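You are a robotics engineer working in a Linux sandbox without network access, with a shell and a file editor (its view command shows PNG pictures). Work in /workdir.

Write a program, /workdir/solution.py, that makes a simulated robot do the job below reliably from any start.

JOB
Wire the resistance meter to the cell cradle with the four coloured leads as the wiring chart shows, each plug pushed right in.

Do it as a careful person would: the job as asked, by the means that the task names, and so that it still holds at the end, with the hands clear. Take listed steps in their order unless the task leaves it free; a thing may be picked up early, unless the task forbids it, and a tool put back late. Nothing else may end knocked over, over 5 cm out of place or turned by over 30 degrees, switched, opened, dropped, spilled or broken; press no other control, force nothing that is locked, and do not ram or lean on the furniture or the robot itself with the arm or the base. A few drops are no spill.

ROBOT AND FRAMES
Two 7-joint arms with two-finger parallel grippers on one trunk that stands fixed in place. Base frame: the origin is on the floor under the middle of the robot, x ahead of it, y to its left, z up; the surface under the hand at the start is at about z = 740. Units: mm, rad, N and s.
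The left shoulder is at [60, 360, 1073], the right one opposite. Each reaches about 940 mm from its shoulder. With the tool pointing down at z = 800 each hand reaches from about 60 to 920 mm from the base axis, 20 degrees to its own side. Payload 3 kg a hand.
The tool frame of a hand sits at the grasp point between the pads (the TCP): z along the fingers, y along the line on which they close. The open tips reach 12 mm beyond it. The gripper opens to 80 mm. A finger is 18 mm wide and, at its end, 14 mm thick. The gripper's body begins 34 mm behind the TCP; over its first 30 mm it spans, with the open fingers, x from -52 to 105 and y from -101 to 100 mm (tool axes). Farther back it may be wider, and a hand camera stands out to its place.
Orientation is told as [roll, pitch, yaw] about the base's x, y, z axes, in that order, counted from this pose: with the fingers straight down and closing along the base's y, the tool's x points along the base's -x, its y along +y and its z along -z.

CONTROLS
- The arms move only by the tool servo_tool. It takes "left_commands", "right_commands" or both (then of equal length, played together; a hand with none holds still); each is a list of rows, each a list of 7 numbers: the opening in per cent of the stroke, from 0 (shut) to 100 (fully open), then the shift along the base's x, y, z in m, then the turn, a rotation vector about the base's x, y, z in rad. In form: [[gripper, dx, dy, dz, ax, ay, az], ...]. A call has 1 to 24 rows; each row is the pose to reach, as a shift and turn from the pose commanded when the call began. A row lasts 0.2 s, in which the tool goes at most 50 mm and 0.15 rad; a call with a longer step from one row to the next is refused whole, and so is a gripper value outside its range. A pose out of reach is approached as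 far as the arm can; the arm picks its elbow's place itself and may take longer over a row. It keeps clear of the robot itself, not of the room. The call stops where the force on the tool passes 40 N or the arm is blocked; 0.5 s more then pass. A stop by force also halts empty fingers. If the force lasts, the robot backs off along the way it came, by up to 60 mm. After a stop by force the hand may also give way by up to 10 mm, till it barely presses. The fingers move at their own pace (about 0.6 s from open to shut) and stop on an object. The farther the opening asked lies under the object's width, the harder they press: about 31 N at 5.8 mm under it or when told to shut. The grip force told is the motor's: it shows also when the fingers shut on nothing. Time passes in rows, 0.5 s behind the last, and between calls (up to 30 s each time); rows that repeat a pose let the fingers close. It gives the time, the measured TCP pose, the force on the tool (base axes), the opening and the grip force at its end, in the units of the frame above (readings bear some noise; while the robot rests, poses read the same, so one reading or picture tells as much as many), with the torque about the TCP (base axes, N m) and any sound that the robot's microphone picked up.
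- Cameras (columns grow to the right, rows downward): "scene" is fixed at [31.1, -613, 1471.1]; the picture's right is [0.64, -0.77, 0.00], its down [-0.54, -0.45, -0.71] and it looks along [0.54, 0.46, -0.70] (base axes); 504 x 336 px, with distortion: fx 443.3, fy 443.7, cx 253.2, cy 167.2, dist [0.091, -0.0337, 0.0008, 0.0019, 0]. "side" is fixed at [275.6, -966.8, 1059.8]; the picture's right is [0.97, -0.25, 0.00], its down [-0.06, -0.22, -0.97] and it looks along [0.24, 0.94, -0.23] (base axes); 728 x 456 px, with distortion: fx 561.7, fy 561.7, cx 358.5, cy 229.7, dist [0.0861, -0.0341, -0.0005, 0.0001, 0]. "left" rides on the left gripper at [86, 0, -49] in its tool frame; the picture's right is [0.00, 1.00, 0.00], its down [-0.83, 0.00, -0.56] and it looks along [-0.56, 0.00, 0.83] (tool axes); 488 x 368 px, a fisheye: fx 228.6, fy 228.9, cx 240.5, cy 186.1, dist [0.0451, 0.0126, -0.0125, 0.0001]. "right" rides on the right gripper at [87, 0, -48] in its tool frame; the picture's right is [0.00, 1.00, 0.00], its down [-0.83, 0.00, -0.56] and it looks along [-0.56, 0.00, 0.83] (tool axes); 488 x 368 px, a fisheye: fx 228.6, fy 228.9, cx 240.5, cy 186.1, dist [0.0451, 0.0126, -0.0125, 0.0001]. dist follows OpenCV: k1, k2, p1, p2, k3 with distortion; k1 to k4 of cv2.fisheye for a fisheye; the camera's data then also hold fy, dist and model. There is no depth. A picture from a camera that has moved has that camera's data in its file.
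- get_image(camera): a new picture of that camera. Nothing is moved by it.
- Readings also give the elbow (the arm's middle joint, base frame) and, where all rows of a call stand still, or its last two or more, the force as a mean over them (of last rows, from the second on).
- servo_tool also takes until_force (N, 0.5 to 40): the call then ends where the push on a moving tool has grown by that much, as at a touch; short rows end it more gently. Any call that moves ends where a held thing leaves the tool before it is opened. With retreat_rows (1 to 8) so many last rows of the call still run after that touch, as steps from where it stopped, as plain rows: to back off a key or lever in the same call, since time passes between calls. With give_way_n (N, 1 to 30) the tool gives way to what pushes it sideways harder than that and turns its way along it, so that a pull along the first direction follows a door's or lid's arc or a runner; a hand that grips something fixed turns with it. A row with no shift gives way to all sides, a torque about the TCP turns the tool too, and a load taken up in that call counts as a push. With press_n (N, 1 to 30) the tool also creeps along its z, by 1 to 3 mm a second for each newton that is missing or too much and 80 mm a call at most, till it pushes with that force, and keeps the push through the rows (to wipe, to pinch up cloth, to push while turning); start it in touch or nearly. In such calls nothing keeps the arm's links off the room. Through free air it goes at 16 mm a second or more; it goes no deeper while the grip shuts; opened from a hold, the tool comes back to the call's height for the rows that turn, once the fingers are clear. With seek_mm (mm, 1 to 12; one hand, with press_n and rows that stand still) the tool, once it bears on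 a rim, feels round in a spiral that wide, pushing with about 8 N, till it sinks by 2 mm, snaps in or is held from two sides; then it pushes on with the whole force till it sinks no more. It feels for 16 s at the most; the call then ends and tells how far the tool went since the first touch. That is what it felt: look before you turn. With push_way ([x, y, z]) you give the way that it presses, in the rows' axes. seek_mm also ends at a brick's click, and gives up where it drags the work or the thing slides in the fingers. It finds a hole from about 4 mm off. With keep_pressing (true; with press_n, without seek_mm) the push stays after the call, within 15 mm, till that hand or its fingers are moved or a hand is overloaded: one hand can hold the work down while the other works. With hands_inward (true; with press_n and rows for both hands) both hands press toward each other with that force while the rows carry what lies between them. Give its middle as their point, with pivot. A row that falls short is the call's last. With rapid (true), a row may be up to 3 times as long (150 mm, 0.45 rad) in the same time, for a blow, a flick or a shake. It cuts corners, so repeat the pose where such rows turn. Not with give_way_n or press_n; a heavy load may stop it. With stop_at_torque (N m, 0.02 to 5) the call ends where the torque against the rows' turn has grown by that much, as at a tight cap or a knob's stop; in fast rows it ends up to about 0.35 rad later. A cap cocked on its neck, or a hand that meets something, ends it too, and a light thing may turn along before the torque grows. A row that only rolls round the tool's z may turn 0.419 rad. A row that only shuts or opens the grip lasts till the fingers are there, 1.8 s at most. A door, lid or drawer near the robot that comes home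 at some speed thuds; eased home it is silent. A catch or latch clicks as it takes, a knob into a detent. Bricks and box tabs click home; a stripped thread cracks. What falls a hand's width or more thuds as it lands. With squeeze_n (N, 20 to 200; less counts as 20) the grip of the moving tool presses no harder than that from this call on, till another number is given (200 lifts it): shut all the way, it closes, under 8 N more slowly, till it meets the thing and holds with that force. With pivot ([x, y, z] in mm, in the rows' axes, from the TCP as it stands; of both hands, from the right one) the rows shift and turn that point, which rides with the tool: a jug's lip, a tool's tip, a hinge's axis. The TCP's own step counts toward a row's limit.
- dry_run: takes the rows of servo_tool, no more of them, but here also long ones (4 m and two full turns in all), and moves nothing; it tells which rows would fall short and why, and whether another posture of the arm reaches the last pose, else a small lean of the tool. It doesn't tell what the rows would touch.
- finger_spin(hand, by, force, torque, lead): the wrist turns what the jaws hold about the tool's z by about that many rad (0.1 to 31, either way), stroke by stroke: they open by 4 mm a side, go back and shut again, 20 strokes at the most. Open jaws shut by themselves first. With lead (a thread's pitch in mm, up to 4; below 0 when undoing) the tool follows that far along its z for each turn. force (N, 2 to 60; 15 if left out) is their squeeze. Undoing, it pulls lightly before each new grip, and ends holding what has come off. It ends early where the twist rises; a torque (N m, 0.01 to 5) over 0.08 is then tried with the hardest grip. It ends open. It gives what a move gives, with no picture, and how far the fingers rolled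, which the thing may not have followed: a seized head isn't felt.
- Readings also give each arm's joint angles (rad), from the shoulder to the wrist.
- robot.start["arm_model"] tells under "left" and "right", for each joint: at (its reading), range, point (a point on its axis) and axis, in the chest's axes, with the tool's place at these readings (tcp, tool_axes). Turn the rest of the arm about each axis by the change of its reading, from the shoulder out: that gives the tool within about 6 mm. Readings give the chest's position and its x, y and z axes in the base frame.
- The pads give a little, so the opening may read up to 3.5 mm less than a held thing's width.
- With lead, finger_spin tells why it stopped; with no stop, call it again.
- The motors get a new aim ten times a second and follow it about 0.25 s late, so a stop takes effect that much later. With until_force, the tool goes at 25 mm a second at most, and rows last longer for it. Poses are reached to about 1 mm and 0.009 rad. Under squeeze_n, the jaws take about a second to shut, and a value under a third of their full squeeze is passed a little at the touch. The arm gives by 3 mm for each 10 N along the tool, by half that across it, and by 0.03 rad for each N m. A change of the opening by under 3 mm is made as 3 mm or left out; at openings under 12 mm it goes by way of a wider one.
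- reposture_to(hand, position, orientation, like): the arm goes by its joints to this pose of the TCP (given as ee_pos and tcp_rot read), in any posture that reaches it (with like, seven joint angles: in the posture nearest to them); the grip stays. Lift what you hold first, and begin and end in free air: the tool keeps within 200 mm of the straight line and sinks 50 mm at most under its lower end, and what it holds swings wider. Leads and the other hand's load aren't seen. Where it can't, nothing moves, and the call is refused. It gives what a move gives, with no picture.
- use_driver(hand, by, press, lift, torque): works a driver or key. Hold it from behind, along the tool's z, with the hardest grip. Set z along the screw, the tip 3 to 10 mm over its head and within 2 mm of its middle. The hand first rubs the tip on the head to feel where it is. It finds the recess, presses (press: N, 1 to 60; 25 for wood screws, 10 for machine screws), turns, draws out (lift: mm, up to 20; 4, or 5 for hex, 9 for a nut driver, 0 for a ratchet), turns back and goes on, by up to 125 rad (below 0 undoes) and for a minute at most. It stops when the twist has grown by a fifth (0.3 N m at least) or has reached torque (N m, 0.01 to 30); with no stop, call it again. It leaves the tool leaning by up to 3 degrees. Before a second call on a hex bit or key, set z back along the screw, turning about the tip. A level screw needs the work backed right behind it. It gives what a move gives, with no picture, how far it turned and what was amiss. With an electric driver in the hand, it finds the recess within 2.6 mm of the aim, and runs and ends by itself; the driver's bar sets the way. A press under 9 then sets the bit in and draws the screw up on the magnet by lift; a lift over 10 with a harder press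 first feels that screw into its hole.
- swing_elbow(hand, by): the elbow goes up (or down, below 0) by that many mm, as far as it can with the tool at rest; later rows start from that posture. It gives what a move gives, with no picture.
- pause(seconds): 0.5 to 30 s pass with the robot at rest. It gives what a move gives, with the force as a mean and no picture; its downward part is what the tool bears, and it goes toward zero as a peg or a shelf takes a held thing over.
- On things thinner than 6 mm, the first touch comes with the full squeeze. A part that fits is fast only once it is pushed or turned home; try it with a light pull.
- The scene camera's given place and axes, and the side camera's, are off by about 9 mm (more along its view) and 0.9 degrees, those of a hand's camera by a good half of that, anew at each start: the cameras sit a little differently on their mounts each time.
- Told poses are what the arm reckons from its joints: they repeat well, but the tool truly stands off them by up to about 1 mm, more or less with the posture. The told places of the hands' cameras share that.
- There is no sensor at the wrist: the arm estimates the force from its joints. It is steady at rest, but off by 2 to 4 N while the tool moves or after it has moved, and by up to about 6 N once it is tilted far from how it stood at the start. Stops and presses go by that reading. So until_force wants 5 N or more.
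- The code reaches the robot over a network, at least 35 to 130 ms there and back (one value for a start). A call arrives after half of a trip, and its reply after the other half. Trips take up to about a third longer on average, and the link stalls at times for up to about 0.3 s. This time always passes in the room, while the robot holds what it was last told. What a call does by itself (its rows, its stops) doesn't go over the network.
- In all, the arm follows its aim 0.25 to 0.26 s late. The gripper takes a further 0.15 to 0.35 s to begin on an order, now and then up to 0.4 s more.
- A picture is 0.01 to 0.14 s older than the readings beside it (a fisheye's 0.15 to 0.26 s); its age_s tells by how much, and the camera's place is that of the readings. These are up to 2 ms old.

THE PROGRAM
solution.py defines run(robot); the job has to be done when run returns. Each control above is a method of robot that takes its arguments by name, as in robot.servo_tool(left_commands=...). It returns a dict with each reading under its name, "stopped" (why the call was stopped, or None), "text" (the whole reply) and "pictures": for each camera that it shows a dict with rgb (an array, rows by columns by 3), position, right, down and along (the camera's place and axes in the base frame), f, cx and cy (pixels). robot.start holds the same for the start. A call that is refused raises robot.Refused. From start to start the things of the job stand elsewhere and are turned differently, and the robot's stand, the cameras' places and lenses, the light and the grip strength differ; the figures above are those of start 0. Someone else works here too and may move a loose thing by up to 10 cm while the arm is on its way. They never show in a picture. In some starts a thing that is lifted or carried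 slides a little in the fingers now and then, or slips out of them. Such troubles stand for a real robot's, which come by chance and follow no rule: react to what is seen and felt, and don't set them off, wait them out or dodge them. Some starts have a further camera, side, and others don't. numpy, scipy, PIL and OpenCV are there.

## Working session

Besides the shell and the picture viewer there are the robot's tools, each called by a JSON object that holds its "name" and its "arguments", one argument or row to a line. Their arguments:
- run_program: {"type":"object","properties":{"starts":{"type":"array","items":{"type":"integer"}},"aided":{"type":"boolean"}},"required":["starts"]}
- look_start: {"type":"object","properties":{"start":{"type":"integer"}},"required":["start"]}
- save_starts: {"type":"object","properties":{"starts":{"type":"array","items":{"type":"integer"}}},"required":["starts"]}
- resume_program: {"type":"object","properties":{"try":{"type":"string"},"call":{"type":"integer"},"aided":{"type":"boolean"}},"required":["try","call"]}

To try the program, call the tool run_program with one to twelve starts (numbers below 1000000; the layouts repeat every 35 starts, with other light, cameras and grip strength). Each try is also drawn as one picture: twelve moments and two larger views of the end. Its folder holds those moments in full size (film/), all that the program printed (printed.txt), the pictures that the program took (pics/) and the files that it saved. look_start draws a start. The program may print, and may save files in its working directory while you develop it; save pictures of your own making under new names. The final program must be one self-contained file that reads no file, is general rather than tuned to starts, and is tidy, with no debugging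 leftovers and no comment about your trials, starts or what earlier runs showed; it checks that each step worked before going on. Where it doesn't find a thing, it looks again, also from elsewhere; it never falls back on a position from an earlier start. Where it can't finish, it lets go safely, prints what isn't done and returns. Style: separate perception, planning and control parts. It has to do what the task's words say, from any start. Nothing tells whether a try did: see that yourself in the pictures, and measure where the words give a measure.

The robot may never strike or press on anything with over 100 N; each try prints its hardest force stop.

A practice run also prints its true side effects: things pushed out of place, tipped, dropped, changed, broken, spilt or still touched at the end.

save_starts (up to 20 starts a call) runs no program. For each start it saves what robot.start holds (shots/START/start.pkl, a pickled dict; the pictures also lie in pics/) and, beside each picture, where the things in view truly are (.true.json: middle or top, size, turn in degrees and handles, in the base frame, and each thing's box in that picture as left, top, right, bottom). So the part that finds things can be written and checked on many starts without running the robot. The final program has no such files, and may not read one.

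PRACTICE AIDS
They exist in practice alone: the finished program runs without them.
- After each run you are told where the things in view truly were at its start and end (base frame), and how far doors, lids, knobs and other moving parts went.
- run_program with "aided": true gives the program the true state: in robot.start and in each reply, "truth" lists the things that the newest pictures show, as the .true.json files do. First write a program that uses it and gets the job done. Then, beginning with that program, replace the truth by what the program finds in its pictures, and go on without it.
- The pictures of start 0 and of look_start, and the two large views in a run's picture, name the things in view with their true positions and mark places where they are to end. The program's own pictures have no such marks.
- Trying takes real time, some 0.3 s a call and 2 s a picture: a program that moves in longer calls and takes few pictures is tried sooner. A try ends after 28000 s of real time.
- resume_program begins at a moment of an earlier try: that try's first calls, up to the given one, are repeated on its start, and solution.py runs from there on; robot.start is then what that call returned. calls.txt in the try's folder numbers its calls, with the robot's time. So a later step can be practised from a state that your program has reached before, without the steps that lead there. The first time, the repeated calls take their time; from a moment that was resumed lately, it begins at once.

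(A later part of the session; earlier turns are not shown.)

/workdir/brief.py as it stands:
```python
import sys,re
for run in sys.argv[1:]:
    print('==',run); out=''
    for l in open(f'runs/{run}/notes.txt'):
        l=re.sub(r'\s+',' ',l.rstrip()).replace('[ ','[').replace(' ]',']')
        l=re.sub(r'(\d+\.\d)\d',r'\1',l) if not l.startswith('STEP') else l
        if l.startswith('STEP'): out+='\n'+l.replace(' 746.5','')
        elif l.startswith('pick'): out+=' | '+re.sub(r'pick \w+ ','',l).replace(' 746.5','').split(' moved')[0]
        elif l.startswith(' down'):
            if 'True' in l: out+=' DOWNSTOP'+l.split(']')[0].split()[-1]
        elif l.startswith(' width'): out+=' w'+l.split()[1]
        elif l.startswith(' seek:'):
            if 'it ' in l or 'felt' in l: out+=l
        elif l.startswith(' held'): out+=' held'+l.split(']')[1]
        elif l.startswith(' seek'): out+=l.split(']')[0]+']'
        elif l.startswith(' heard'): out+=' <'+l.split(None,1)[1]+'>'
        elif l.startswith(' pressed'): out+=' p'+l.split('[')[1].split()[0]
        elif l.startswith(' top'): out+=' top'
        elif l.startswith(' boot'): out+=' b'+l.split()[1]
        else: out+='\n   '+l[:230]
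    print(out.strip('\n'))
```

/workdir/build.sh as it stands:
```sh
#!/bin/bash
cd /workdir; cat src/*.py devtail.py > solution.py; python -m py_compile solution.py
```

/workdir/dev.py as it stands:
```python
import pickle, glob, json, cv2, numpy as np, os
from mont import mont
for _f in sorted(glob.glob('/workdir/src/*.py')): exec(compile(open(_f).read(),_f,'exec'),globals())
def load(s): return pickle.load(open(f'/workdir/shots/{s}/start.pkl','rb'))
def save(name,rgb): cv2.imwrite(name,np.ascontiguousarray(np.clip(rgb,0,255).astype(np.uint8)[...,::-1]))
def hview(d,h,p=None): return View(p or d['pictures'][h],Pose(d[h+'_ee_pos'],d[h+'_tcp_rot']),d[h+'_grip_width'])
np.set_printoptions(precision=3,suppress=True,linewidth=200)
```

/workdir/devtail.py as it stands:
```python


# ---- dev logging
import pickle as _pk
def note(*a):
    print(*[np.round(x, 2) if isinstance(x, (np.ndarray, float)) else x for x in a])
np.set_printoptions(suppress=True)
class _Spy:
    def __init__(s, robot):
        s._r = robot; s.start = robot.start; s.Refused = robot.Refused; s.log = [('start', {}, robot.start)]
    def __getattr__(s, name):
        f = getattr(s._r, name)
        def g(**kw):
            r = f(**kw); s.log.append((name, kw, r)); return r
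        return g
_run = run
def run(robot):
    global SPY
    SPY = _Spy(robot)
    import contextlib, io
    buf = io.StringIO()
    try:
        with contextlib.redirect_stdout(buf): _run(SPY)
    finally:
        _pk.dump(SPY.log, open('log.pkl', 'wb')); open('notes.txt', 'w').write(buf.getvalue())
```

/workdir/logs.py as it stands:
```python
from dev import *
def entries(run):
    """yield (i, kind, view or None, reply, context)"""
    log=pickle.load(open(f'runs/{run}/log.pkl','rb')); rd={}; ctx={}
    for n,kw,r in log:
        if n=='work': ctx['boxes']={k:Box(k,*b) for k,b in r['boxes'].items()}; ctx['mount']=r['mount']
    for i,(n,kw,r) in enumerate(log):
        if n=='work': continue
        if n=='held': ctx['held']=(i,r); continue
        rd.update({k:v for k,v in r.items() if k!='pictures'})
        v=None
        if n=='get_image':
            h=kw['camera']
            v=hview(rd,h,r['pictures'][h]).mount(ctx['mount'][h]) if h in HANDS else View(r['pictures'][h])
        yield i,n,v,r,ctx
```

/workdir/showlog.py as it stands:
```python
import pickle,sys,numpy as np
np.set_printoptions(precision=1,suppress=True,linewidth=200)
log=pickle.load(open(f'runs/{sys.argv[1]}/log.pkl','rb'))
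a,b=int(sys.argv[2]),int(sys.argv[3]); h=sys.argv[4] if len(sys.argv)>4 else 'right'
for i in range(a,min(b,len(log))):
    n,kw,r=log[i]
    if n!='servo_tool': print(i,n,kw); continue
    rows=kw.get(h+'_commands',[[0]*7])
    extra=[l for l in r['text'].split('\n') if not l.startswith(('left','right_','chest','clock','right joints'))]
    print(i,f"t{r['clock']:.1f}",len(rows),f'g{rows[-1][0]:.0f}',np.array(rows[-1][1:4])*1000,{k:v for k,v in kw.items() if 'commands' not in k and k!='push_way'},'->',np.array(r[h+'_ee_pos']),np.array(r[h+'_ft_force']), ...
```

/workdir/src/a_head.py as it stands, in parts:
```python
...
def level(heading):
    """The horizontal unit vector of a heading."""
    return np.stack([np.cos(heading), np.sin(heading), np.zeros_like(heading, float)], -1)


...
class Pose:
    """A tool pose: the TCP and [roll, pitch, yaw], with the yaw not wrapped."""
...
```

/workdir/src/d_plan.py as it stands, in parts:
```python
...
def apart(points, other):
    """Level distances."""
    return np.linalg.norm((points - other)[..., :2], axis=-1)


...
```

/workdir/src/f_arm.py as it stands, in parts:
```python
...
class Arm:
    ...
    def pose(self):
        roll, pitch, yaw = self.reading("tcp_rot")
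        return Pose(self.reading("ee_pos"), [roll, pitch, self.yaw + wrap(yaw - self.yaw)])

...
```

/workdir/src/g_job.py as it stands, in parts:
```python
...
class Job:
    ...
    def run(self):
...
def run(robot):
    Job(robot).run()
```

```bash
cd /workdir && cat > odd.py <<'E'
import sys,re,subprocess,glob
runs=[r for a in sys.argv[1:] for r in sorted(x[5:] for x in glob.glob(f'runs/{a}*'))]
out=subprocess.run(['python','brief.py',*runs],capture_output=True,text=True).stdout
line=''
for l in out.split('\n'):
    if l.startswith('=='): print(line); line=''; print(l); continue
    if 'boxes' in l: continue
    if 'inspect' in l:
        v=[float(x) for x in re.findall(r": (-?[\d.]+)",l)]
        if v and max(v)<1.0 and 'None' not in l: line+=f' I{max(v)}'; continue
    m=re.match(r'STEP (\d+) (\w+) right plug ([\d.]+) .*? (cradle|meter) \|',l)
    if m and '<snap>' in l and 'DOWN' not in l and 'thud' not in l and float(m[3])<4 and l.count(' p')<=2 and 'seek:' not in l:
        line+=f' {m[1]}{m[2][:3]}>{m[4][0]}'; continue
    if line: print('  ',line); line=''
    print(l.replace('STEP ','').replace(' None','').replace(' 742.7','').replace('right ','R ').replace('left ','L ')[:170])
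print('  ',line)
E
python odd.py 016
```

```text
== 016_start11
    21blu>m
45 blue R plug 7.6 [-0.3 1.06] run 5 [516. -329.] 2.46 | [533.2 -325.8] -1.8 c 7.6 1.0 w11.8
 64blu>c 88red>c 112red>m 136bla>c 160bla>m 185yel>c 208yel>m I-0.8 I-0.3
== 016_start15
21 red R cord 11.1 [-0.25 0.7] run 109 [515. -190.] 0.70 | [661.8 -64.3] 0.8 c 6.6 0.6 w2.5
    38red>c
62 red R cord 9.0 [-0.25 0.07] run 34 [611. -75.] 0.07 | [545.4 -91.1] 0.2 c 6.6 0.0 w2.8
    80red>m
103 blue R plug 6.0 [0.45 2.41] run 5 [604. 79.] 2.41 | [658.9 45.4] 2.3 c 24.0 2.3
   Setback: there is no room for the hand at the blue lead
111 blue R cord 13.8 [-0.25 0.43] run 198 [521. -454.] 0.43 | [673.1 -105.1] 0.4 c 6.0 0.4 w2.8
128 blue R cord 9.1 [-0.25 1.51] run 69 [559. -377.] 1.51 | [578.7 -344.1] 1.4 c 6.9 1.6 w2.5
145 blue R cord 8.2 [-0.25 1.18] run 38 [540. -317.] 1.18 | [553.8 -310.6] 1.1 c 6.1 1.1 w2.8
    162blu>c
186 blue R cord 8.2 [-0.25 -0.04] run 46 [521. -308.] -0.04 | [572.5 -212.7] 6.4 c 6.0 0.1 w3.1
   Setback: the R arm stopped in row 3 (R hand): the force on the tool changed by as much as was asked; the commanded pose now lies on the row's line, as far along as the
203 blue R cord 8.0 [-0.25 1.16] run 42 [546. -275.] 1.16 | [586.3 -282.4] 1.1 c 6.0 1.1 w3.1
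 220blu>m 244bla>c 267bla>m 290yel>c 318yel>m I-0.6 I-0.8
== 016_start21
21 blue R plug 6.4 [0.45 -1.57] run 5 [561. -349.] -1.02 | [602.5 -371.7] -1.6 c 6.3 -1.6 w11.7
38 blue R plug 6.6 [0.45 1.77] run 5 [539. -11.] 1.77 | [628.4 69.0] 1.5 c 6.6 1.7 w12.1
57 blue R plug 0.0 [-0.2 1.15] meter | [539.5 6.3] 1.0 c 0.0 1.0 w12.1 seek [7.1 1.2 3.7]
   Setback: the blue pin didn't find its socket
82 blue R plug 0.0 [-0.2 0.63] meter | [530.0 -8.4] 0.5 c 0.0 0.5 w12.1 seek [7.8 0.8 3.3] b0.0
   Setback: the blue plug isn't in its socket
105 blue R cord 7.7 [-0.25 -1.82] run 32 [539. -312.] -1.19 | [543.5 -334.1] 4.4 c 7.0 -1.8 w5.3
    122blu>c
145 blue R plug 8.4 [0.45 3.02] run 5 [602. -45.] 3.02 | [643.7 -37.2] -0.5 c 7.8 2.8 w12.3
166 blue R plug 8.7 [0.45 2.54] run 5 [596. -32.] 2.96 | [610.0 -29.9] -0.8 c 7.6 2.4 w12.1
185 blue R plug 2.0 [-0.3 -0.6] meter | [606.2 -19.] -1.0 c 1.9 -0.6 w12.1 seek [5.5 0.2 3.6]
   Setback: the blue pin didn't find its socket
209 blue R plug 3.7 [-0.2 -0.44] meter | [603.1 -11.2] -0.6 c 0.6 -0.4 w12.1 seek [6.9 0.8 1.2]
   Setback: the blue pin didn't find its socket
235 blue R plug 6.2 [-0.2 -0.23] meter | [604.5 -5.1] -0.6 c 0.6 -0.4 w11.9 seek [7.9 0.7 2.8]
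   Setback: the blue pin didn't find its socket
258 blue R cord 7.8 [-0.25 -0.45] run 34 [573. -3.] -0.13 | [576.5 6.0] 5.5 c 6.0 -0.7 DOWNSTOP2.8 w0.0
   Setback: the blue lead wasn't caught
273 blue R plug 5.6 [-0.2 -0.32] meter | [595.6 -18.4] -0.6 c 0.0 -0.6 w11.9 seek [7.3 -0.1 2.8] b6.2 <snap> p11.0
 296red>m 319red>c 343bla>c 369bla>m 392yel>c 416yel>m I-0.7 I-0.8
== 016_start4
21 blue R plug 7.8 [0.45 2.12] run 5 [600. 103.] 2.12 | [689.4 49.5] 1.5 c 8.1 2.0 w11.9
38 blue R cord 10.0 [-0.25 -0.59] run 48 [594. -314.] -0.38 | [658.9 -290.7] 5.0 c 8.3 -0.6 w2.9
    55blu>m 80blu>c 106red>c 135bla>c
160 red R cord 12.8 [0.45 2.42] run 113 [598. -251.] 2.42 | [655.5 -95.6] 1.9 c 7.6 2.3 w3.0
177 red R cord 8.9 [0.45 3.65] run 49 [639. 102.] 3.65 | [639.4 -182.0] -2.4 c 6.6 3.6 w2.5
   Setback: the R arm stopped in row 2 (R hand): the force on the tool changed by as much as was asked; the commanded pose now lies on the row's line, as far along as the
197 red R cord 10.1 [0.45 3.45] run 97 [603. -23.] 3.45 | [641.6 -163.5] -2.8 c 6.0 3.4 w2.8
   Setback: the R arm stopped in row 1 (R hand): the force on the tool changed by as much as was asked; the commanded pose now lies on the row's line, as far along as the
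    217bla>m
242 red R cord 9.5 [0.45 3.] run 82 [605. -364.] 2.30 | [666.3 -158.6] 3.0 c 6.0 3.0 w2.2
 263red>m 289yel>c 314yel>m I-0.5 I-0.5
== 016_start5
21 red R plug 7.8 [0.45 1.81] run 5 [585. -36.] 1.17 | [676.3 9.6] 1.2 c 8.2 1.8 w11.9
    38red>c
61 red R cord 8.3 [-0.25 1.57] run 45 [590. -67.] 1.57 | [572.5 -53.1] 1.5 c 6.6 1.5 w2.2
78 red R cord 8.3 [-0.25 1.51] run 48 [595. -61.] 1.51 | [584.4 -40.2] 1.5 c 6.0 1.5 w2.4
    97red>m 122blu>m
148 blue R plug 2.0 [-0.2 -0.81] cradle | [639.9 -359.2] -1.3 c 1.9 -0.8 w11.9 seek [4.7 -0.1 0.1]
   Setback: the blue pin didn't find its socket
 171blu>c 195bla>c 218bla>m 242yel>c 266yel>m I-0.6 I-0.8
== 016_start8
21 blue R plug 9.3 [-0.3 1.02] run 5 [626. -275.] 1.02 | [732.5 -349.3] -1.5 c 11.5 0.8 w11.7
39 blue R plug 8.0 [0.45 2.33] run 5 [649. 84.] 2.33
   Setback: the R arm fell short
46 blue R cord 9.3 [0.45 2.2] run 42 [672. 56.] 2.20 | [719.5 41.3] 1.8 c 7.2 2.2 w2.1
    64blu>m 88blu>c
114 red L plug 9.8 [0.45 1.37] run 5 [653. 85.] 1.37 | [756.9 107.2] 1.5 c 9.4 1.3 w11.4
    133red>m 156red>c 181bla>c 204bla>m 227yel>c 252yel>m I-0.5 I-0.0

   
```

```bash
cd /workdir && grep boxes runs/016_start21/notes.txt; python showlog.py 016_start21 62 76 | cut -c1-330; python showlog.py 016_start21 95 101 | cut -c1-330; python showlog.py 016_start21 284 290 | cut -c1-330; cat t20.py
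```

```text
boxes [ 684.28 -278.07  774.57    0.  ] [684.1  -21.94 774.58   0.  ]
62 t119.0 5 g0 [ 0.   0.  97.8] {'until_force': 12.0} -> [539.1   5.  851.9] [ 1.1 -0.2 -1. ] 12.1 []
63 t122.9 10 g0 [ 61.4 -46.1   0.1] {'until_force': 12.0} -> [600.1 -40.7 852. ] [-1.4  0.7 -1. ] 12.1 []
64 t126.9 4 g0 [ 44.4  -0.3 -69.7] {'until_force': 12.0} -> [644.7 -41.1 782.2] [ 0.3  1.2 -0.6] 12.1 []
65 t127.9 2 g0 [1.8 0.1 0.1] {} -> [645.6 -41.  782.3] [-0.4  1.8 -1. ] 12.1 []
66 t129.1 2 g0 [ 0.9  0.  -0. ] {} -> [647.1 -41.5 782.2] [-0.2  1.7 -0.5] 12.1 []
67 t130.1 2 g0 [-0.6  0.5  0.1] {} -> [646.5 -40.2 782.3] [-0.9  1.4  0.1] 12.1 []
68 t147.6 3 g0 [0. 0. 0.] {'press_n': 13.0, 'seek_mm': 7.0} -> [657.7 -39.7 786. ] [-4.6 -1.8 -3.8] 12.1 ['the right tool went since the first touch: [3.9, 0.5, 3.7]']
69 t149.0 4 g0 [-30.  -0.  -0.] {} -> [629.9 -39.2 787.9] [ 1.4  0.5 -0.9] 12.1 []
70 t150.6 5 g0 [ 0.   0.  64.1] {} -> [630.1 -39.1 852.1] [ 0.2  0.9 -1.3] 12.1 []
71 t158.6 13 g0 [-96.6  16.6 -82.9] {'until_force': 12.0} -> [533.7 -22.8 769.3] [1.8 0.2 0. ] 12.1 []
72 t160.1 5 g0 [ -0.  -0. -14.] {'until_force': 7.0} -> [533.4 -22.7 755.3] [ 1.1 -0.8  0.4] 12.1 []
73 t161.5 2 g55 [0. 0. 0.] {} -> [533.4 -22.8 755.3] [1.7 0.  0.7] 44.2 []
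74 t162.7 3 g55 [ 0.  0. 28.] {} -> [533.5 -23.2 783.1] [ 1.6 -0.8 -0.5] 44.2 []
75 t163.8 3 g55 [ 0.   0.  68.9] {} -> [533.5 -22.9 852.4] [1.4 0.3 0.3] 44.2 []
95 t212.3 2 g0 [0. 0. 0.] {} -> [633.9 -40.7 778.9] [-0.5  1.2  0.9] 0.0 []
96 t213.5 2 g25 [0. 0. 0.] {} -> [633.9 -40.7 778.9] [-0.5  1.2  1. ] 20.0 []
97 t214.7 3 g25 [ 0.  0. 28.] {} -> [633.6 -41.  806.5] [ 0.2  0.3 -1.4] 20.0 []
98 t215.8 3 g25 [ 0.   0.  45.5] {} -> [633.3 -41.  851.7] [-0.4  1.3 -2.3] 20.0 []
99 t218.8 8 g100 [-74.   92.9 110.3] {} -> [559.6  52.2 962.1] [ 0.4 -0.8 -0.7] 79.6 []
100 get_image {'camera': 'right'}
284 t634.6 4 g25 [-24.9   0.1  -6.3] {} -> [632.9 -41.  778.4] [-0.2  0.4 -0.7] 20.2 []
285 t635.8 2 g0 [0. 0. 0.] {} -> [632.6 -40.9 778.2] [-1.6  1.1 -0.4] 6.2 []
286 t639.6 16 g0 [0. 0. 0.] {'press_n': 28.0} -> [644.  -40.1 779. ] [-28.2  -5.8   6.7] 6.4 ['heard: snap']
287 t641.8 2 g25 [0. 0. 0.] {} -> [644.  -40.1 779.2] [ 0.5 -0.2 -1.5] 20.2 []
288 t643.0 3 g25 [-8. -0. 28.] {} -> [645.1 -41.5 806.7] [-1.3  0.9 -1. ] 20.2 []
289 t644.4 3 g25 [ 0.   0.  45.3] {} -> [645.2 -41.2 851.8] [-0.2  0.  -0.3] 20.2 []
from logs import *
import sys
for run in sys.argv[1:]:
    line=''
    for i,n,v,r,ctx in entries(run):
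        if n!='servo_tool' or 'right_ee_pos' not in r: continue
        if 10.5<r['right_grip_width']<13 and r['right_gripper_force']>10:
            pose=Pose(r['right_ee_pos'],r['right_tcp_rot'])
            T=[t for t in r.get('truth',[]) if t['name'].endswith('plug')]
            if not T: continue
            t=min(T,key=lambda t:np.linalg.norm(t['centre']-pose.p))
            d=np.array(t['centre'])-pose.p
            if np.linalg.norm(d)>25: continue
            q=pose.to_tool(t['centre'])
            if not line: line=f"{run[4:]} {i} {t['name'][:3]}"; last=None
            if last is None or np.abs(q-last).max()>1.6 or abs(t['tilt']-lt)>3: line+=f" [{i}: {q[0]:.0f},{q[2]:.0f} t{t['tilt']} z{pose.p[2]:.0f}]"; last=q; lt=t['tilt']
        elif line:
            if line.count('[')>1: print(line)
            line=''
```

```bash
cd /workdir && cat > t23.py <<'E'
from logs import *
import sys
for run in sys.argv[1:]:
    E=list(entries(run)); print(run)
    for k,(i,n,v,r,ctx) in enumerate(E):
        log=None
        if n=='servo_tool' and 'first touch' in r['text']:
            out=f'{i}'
            # find closing call
            j=k
            while not (E[j][1]=='get_image'): j-=1
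            col=None
            for lab,kk in (('lying',j),('shut',j+3),('lift',j+4),('pre',k-1),('post',k)):
                rr=E[kk][3]; pose=Pose(rr['right_ee_pos'],rr['right_tcp_rot'])
                T=[t for t in rr.get('truth',[]) if t['name'].endswith('plug')]
                if not T: out+=f' {lab} -'; continue
                t=min(T,key=lambda t:apart(np.array(t['centre']),pose.p))
                d=np.array(t['centre'])-pose.p
                if lab=='lying': out+=f" {t['name'][:3]} z{t['centre'][2]:.0f} t{t.get('tilt')}"; continue
                out+=f" | {lab} a{d@level(pose.rpy[2]):.0f} z{d[2]:.0f} t{t.get('tilt')}"
            print(out,[l[-18:] for l in r['text'].split('\n') if 'first touch' in l][0],r.get('heard') or '')
E
python t23.py 016_start21 016_start5; python - <<'E'
import pickle
log=pickle.load(open('/workdir/runs/016_start21/log.pkl','rb'))
print([t for t in log[67][2]['truth'] if 'blue' in t['name']])
E
```

```text
016_start21
[{'name': 'blue lead', 'centre': [572.0, -149.0, 755.0], 'corners': [[542.0, -340.0, 747.0], [542.0, -340.0, 747.0], [628.0, -41.0, 786.0], [563.0, -22.0, 782.0]], 'top_z': 797.0}, {'name': 'blue plug', 'centre': [652.0, -40.0, 778.0], 'size': [13.0, 13.0, 54.0], 'yaw': 78.0, 'tilt': 72, 'foot_top_z': [761.0, 795.0]}, {'name': 'blue plug', 'centre': [535.0, -364.0, 747.0], 'size': [13.0, 13.0, 54.0], 'yaw': -15.0, 'tilt': 90, 'foot_top_z': [738.0, 756.0]}]Traceback (most recent call last):
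  File "/workdir/t23.py", line 14, in <module>
    rr=E[kk][3]; pose=Pose(rr['right_ee_pos'],rr['right_tcp_rot'])
                           ~~^^^^^^^^^^^^^^^^
KeyError: 'right_ee_pos'
```

```bash
cd /workdir && cat > t23.py <<'E'
from logs import *
import sys
runs=[r for a in sys.argv[1:] for r in sorted(x[5:] for x in glob.glob(f'runs/{a}*'))]
for run in runs:
    log=pickle.load(open(f'runs/{run}/log.pkl','rb'))
    for k,(n,kw,r) in enumerate(log):
        if 'seek_mm' in kw:
            j=k
            while log[j][0]!='get_image': j-=1
            s=j
            while not(log[s][0]=='servo_tool' and log[s][1]['right_commands'][0][0]==0): s+=1
            out=f'{run[4:]} {k}'; tl=[]
            for lab,kk in (('lying',s-2),('down',s-1),('shut',s),('lift',s+1),('pre',k-1),('post',k)):
                rr=log[kk][2]; pose=Pose(rr['right_ee_pos'],rr['right_tcp_rot'])
                T=[t for t in rr.get('truth',[]) if t['name'].endswith('plug')]
                t=min(T,key=lambda t:apart(np.array(t['centre']),pose.p),default=None)
                if t is None or apart(np.array(t['centre']),pose.p)>20: out+=f' |{lab} -'; continue
                d=np.array(t['centre'])-pose.p; tl.append(abs(t['tilt']-90))
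                out+=f" |{lab} a{d@level(pose.rpy[2]):.0f} z{d[2]:.0f} t{t.get('tilt')}"
            if max(tl,default=0)>=6: print(out,[l[-18:] for l in r['text'].split('\n') if 'first touch' in l],r.get('heard') or '')
E
python t23.py 016 014 013
```

```text
start21 68 |lying a4 z-21 t71 |down a5 z-4 t71 |shut a5 z-4 t72 |lift a6 z-4 t72 |pre a6 z-4 t72 |post a5 z-4 t71 ['h: [3.9, 0.5, 3.7]'] 
start21 92 |lying a4 z-19 t70 |down a4 z-3 t70 |shut a4 z-3 t70 |lift a4 z-3 t70 |pre a5 z-4 t70 |post a5 z-4 t70 ['h: [3.2, 0.3, 4.5]'] 
start21 195 |lying a6 z-21 t72 |down a6 z-5 t72 |shut a6 z-5 t72 |lift a5 z-5 t73 |pre a5 z-6 t72 |post a5 z-5 t72 [': [4.0, -0.1, 3.9]'] 
start21 221 |lying a6 z-20 t71 |down a5 z-4 t71 |shut a6 z-4 t73 |lift a5 z-4 t73 |pre a5 z-4 t73 |post a5 z-4 t77 ['h: [4.1, 0.1, 1.6]'] 
start21 244 |lying a5 z-19 t70 |down a4 z-3 t70 |shut a4 z-3 t70 |lift a4 z-4 t70 |pre a4 z-3 t70 |post a3 z-4 t72 ['h: [3.9, 1.1, 3.5]'] 
start21 282 |lying a5 z-21 t79 |down a5 z-5 t79 |shut a6 z-5 t78 |lift a6 z-6 t78 |pre a6 z-5 t78 |post a5 z-6 t77 [': [4.6, -0.1, 3.0]'] 
start5 181 |lying a6 z-21 t77 |down a7 z-5 t77 |shut a7 z-5 t77 |lift a7 z-5 t77 |pre a7 z-6 t77 |post a7 z-6 t77 [': [4.3, -0.1, 3.1]'] 
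start27 87 |lying a3 z-18 t84 |down a2 z-2 t84 |shut a3 z-3 t83 |lift a3 z-4 t83 |pre a3 z-3 t83 |post a3 z-3 t83 [': [2.4, 0.1, -0.5]'] 
start31 67 |lying a8 z-23 t84 |down a8 z-12 t90 |shut a7 z-12 t90 |lift a8 z-11 t90 |pre a7 z-11 t90 |post a7 z-11 t89 ['h: [6.3, 0.2, 0.6]'] 
```

```bash
cd /workdir && grep -n "147.6" runs/016_start21/calls.txt; python - <<'E'
import pickle
log=pickle.load(open('/workdir/runs/016_start21/log.pkl','rb'))
r=log[68][2]; print([k for k in r if k not in('pictures','truth','text')]); print(r['stopped'])
import glob,re,numpy as np
v=[]
for f in glob.glob('/workdir/runs/01[46]*/log.pkl'):
    for n,kw,r in pickle.load(open(f,'rb')):
        if 'seek_mm' in kw:
            m=re.search(r'first touch: \[([-\d.]+)',r['text']); v.append((float(m[1]) if m else -1, 'snap' in str(r.get('heard')), 'sank' in str(r['stopped'])))
print(sorted(a for a,s,k in v if not s and k)); print('not sank',sorted(a for a,s,k in v if not s and not k)); print('snap',sorted(a for a,s,k in v if s))
E
cat > solution.py <<'E'
import numpy as np
from scipy.spatial.transform import Rotation
np.set_printoptions(precision=1,suppress=True)
def run(robot):
    r=robot.start; mouth=np.array([686.,-41,774.5])
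    def show(r):
        t=[t for t in r['truth'] if t['name']=='blue plug' and t['centre'][2]>760]
        print(np.array(r['right_ee_pos']),np.round(r['right_tcp_rot'],2).tolist(),np.array(r['right_ft_force']),r['right_wrist_torque'],[(x['centre'],x['tilt']) for x in t],r.get('heard'),r['stopped'])
    show(r)
    for k in range(4):
        arm=np.array(r['right_ee_pos'])-mouth; rows=[]
        for a in (0,0.025,0.05,0.075,0.1,0.1,0.1):
            rv=np.array([0,-a,0]); d=Rotation.from_rotvec(rv).apply(arm)-arm
            rows.append([0,*(d/1000).tolist(),*rv.tolist()])
        r=robot.servo_tool(right_commands=rows,press_n=13,push_way=[1,0,0]); show(r)
E
```

```text
67:67 147.6 s servo_tool
['stopped', 'clock', 'left_ee_pos', 'left_tcp_rot', 'left_ft_force', 'left_mean force', 'left_wrist_torque', 'left_grip_width', 'left_gripper_force', 'left_joint angles', 'left_elbow', 'right_ee_pos', 'right_tcp_rot', 'right_ft_force', 'right_mean force', 'right_wrist_torque', 'right_grip_width', 'right_gripper_force', 'right_joint angles', 'right_elbow', "right joints allow a turn about the tool's z of", 'the right tool went since the first touch', 'chest position', 'chest axes']
None
[2.4, 3.2, 4.0, 4.3, 4.5, 4.6, 4.8, 5.1, 5.1, 5.1, 5.2, 5.2, 5.3, 5.3, 5.4, 5.4, 5.5, 5.5, 5.5, 5.6, 5.6, 5.6, 5.6, 5.6, 5.6, 5.7, 5.7, 5.7, 5.7, 5.8, 5.8, 5.8, 5.8, 5.8, 5.9, 5.9, 5.9, 5.9, 5.9, 5.9, 6.0, 6.0, 6.1, 6.1, 6.1, 6.1, 6.1, 6.1, 6.1, 6.2, 6.2, 6.2, 6.2, 6.2, 6.2, 6.2, 6.2, 6.2, 6.2, 6.3, 6.3, 6.3, 6.3, 6.4, 6.4, 6.4, 6.4, 6.5, 6.5, 6.5, 6.9, 10.2, 10.3]
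not sank [3.9, 3.9, 4.1]
snap [4.5, 4.9, 5.6, 5.6, 5.7, 5.7, 5.7, 5.8, 5.8, 5.9, 6.0, 6.0, 6.0, 6.0, 6.1, 6.1, 6.2, 6.2, 6.3, 6.4, 6.4, 6.4, 6.4, 6.6, 9.1, 9.5]
```

{"name": "resume_program", "arguments": {
  "try": "016_start21",
  "call": 67,
  "aided": true
}}

```text
start 21: the program ran to its end; ended at 156 s after 4 calls; force stops 0; side effects: lead blue a is still touched; picture: runs/017_start21/film.png
truly, at the start (base frame, mm): red lead middle [618.0, -146.0, 744.0]; red plug middle [574.0, 77.0, 746.0], turned -179.0 degrees; red plug middle [644.0, -367.0, 746.0], turned 166.0 degrees; yellow lead middle [454.0, -167.0, 743.0]; yellow plug middle [451.0, 68.0, 746.0], turned -178.0 degrees; yellow plug middle [459.0, -400.0, 746.0], turned -179.0 degrees; blue lead middle [615.0, -145.0, 743.0]; blue plug middle [629.0, 89.0, 746.0], turned 178.0 degrees; blue plug middle [603.0, -377.0, 746.0], turned 178.0 degrees; black lead middle [510.0, -182.0, 743.0]; black plug middle [498.0, 52.0, 746.0], turned 3.0 degrees; black plug middle [526.0, -416.0, 746.0], turned -176.0 degrees
truly, at the end (base frame, mm): red lead middle [593.0, -147.0, 744.0]; red plug middle [575.0, 77.0, 747.0], turned -4.0 degrees; red plug middle [648.0, -370.0, 747.0], turned -176.0 degrees; yellow lead middle [454.0, -167.0, 743.0]; yellow plug middle [451.0, 68.0, 746.0], turned -178.0 degrees; yellow plug middle [459.0, -400.0, 746.0], turned -179.0 degrees; blue lead middle [577.0, -148.0, 750.0]; blue plug middle [669.0, -40.0, 773.0], turned 90.0 degrees; blue plug middle [535.0, -364.0, 747.0], turned -15.0 degrees; black lead middle [510.0, -182.0, 743.0]; black plug middle [498.0, 52.0, 746.0], turned 3.0 degrees; black plug middle [525.0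, -416.0, 747.0], turned -176.0 degrees; wiring chart middle [890.0, -148.0, 919.0], turned -92.0 degrees; red tape gun middle [609.0, 264.0, 769.0], turned 10.0 degrees; brown carton back bottom flap middle [483.0, 495.0, 751.0], turned to 0.0 degrees (shut 90.0, open 0.0); brown carton right bottom flap middle [487.0, 465.0, 744.0], turned to -0.0 degrees (shut 90.0, open 0.0)
truly, parts that move: brown carton back bottom flap turns from 90 (shut) to 0 (open) degrees: 0 at the start, 0 to 0 on the way, 0 at the end; brown carton right bottom flap turns from 90 (shut) to 0 (open) degrees: -0 at the start, -0 to -0 on the way, -0 at the end; brown carton right wall turns from 90 (shut) to 0 (open) degrees: 2 at the start, 2 to 2 on the way, 2 at the end; brown carton back wall turns from 90 (shut) to 0 (open) degrees: 178 at the start, 178 to 178 on the way, 178 at the end
[657.9 -39.8 785.8] [-0.05, -0.2, 0.01] [-4.6 -1.8 -3.8] [0.12, 0.13, -0.08] [([663.0, -40.0, 782.0], 71)] None None
[657.4 -39.7 783.2] [-0.05, -0.29, 0.01] [-15.7  -1.9  -2. ] [-0.14, 0.1, -0.23] [([663.0, -40.0, 780.0], 77)] None None
[657.3 -39.6 780.4] [-0.05, -0.39, 0.01] [-13.3  -1.2  -3.9] [-0.09, 0.07, -0.15] [([663.0, -40.0, 777.0], 82)] None None
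[661.5 -39.7 777.4] [-0.05, -0.49, 0.01] [-11.6  -1.3  -3.2] [-0.13, 0.16, -0.1] [([667.0, -40.0, 775.0], 87)] None None
[663.4 -40.1 775.3] [-0.06, -0.59, 0.02] [-12.7  -1.5  -2.3] [-0.22, 0.35, -0.13] [([669.0, -40.0, 773.0], 92)] None None
```

```bash
cd /workdir && ./build.sh; python - <<'E'
import pickle,numpy as np
log=pickle.load(open('/workdir/runs/016_start5/log.pkl','rb'))
for i in range(149,160):
    n,kw,r=log[i]
    if n!='servo_tool': continue
    print(i,r['right_ee_pos'],r['right_tcp_rot'],r['right_grip_width'],[(t['centre'],t['tilt'],t['yaw']) for t in r['truth'] if t['name']=='blue plug' and t['centre'][1]<-200],r.get('the right tool went since the first touch'),r['stopped'])
E
python showlog.py 016_start4 182 186 | cut -c1-200;python showlog.py 016_start4 202 206 | cut -c1-200; python showlog.py 016_start15 191 195 | cut -c1-200; python replan.py 016_start4:135 016_start4:160 016_start4:177 016_start4:197 016_start4:242 016_start15:103 016_start15:128 016_start15:186 016_start15:203 016_start5:61 016_start5:78 016_start5:148 >/dev/null
```

```text
150 [638.4, -358.2, 770.0] [-0.002, -0.196, -0.831] 36.1 [([641.0, -365.0, 747.0], 90, -170.0)] None None
151 [639.3, -358.6, 754.2] [-0.002, -0.196, -0.832] 36.1 [([641.0, -365.0, 747.0], 90, -170.0)] None None
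152 [639.4, -358.6, 754.2] [-0.002, -0.196, -0.832] 11.9 [([645.0, -365.0, 747.0], 88, -140.0)] None None
153 [639.1, -357.9, 852.0] [-0.002, -0.196, -0.832] 11.9 [([645.0, -365.0, 844.0], 88, -140.0)] None None
154 [655.7, -272.0, 851.9] [0.0, -0.197, 0.0] 11.7 [([665.0, -272.0, 844.0], 88, -92.0)] None None
155 [698.7, -269.8, 781.9] [0.0, -0.195, 0.007] 11.7 [([708.0, -270.0, 774.0], 88, -92.0)] None None
156 [701.8, -270.4, 781.9] [-0.002, -0.196, 0.0] 11.7 [([711.0, -270.0, 775.0], 88, -92.0)] None None
157 [710.2, -270.6, 782.1] [-0.002, -0.192, -0.002] 11.7 [([719.0, -271.0, 775.0], 88, -93.0)] [5.9, 0.0, -0.1] stopped in row 3 (right hand): it sank and bears again, or is held from two sides; the commanded pose is now the measured one
158 [680.4, -270.3, 782.1] [-0.002, -0.192, 0.0] 11.7 [([689.0, -271.0, 774.0], 87, -94.0)] None None
159 [680.3, -271.1, 851.6] [-0.002, -0.192, -0.002] 11.7 [([689.0, -271.0, 844.0], 87, -94.0)] None None
182 t395.4 2 g0 [0. 0. 0.] {} -> [ 634.3 -185.4  755.6] [ 3.7 -1.5  1.3] 2.5 []
183 t400.0 5 g0 [ 0.   0.  96.4] {'until_force': 12.0} -> [ 633.8 -184.8  851.7] [ 2.9 -1.5 -3.5] 2.5 []
184 t402.5 14 g0 [  5.4 286.9 -81.3] {'until_force': 12.0} -> [ 634.1 -155.6  848.7] [ 6.6 -8.4 -3.2] 2.4 ["stopped in row 2 (right hand): the force on the tool changed by as much as was asked; the co
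185 t408.6 6 g0 [  0.2 -29.8 -78.1] {'until_force': 12.0} -> [ 631.9 -182.7  773.4] [ 2.1 -2.6  1.7] 2.4 []
202 t443.6 2 g0 [0. 0. 0.] {} -> [ 635.7 -165.4  755.6] [ 0.7 -1.   1.7] 2.8 []
203 t448.2 5 g0 [ 0.   0.  96.4] {'until_force': 12.0} -> [ 635.6 -165.7  850.6] [ 4.2 -3.  -3.5] 2.8 []
204 t450.0 9 g0 [-32.9 143.  -80.2] {'until_force': 12.0} -> [ 635.4 -155.9  848.6] [ 5.5 -8.8 -6.4] 2.6 ["stopped in row 1 (right hand): the force on the tool changed by as much as was asked; the com
205 t454.6 5 g0 [  0.3  -9.5 -78. ] {'until_force': 12.0} -> [ 633.5 -162.3  773.5] [ 2.1 -0.9 -0.1] 2.6 []
191 t404.0 5 g0 [ 0.   0.  97.3] {'until_force': 12.0} -> [ 572.9 -214.6  813.1] [ 7.9 -3.6 -4.6] 3.1 ["stopped in row 3 (right hand): the force on the tool changed by as much as was asked; the comman
192 t409.9 6 g0 [ -3.8   1.3 -43.4] {'until_force': 12.0} -> [ 566.5 -212.3  770.1] [ 5.5 -1.6  1.3] 3.1 []
193 t411.4 5 g0 [ -0.  -0. -14.] {'until_force': 7.0} -> [ 566.8 -211.8  756.9] [ 3.6 -2.8  0.7] 3.1 []
194 t414.1 2 g55 [0. 0. 0.] {} -> [ 568.1 -212.   756.9] [-1.1 -1.5  0. ] 44.2 []
```

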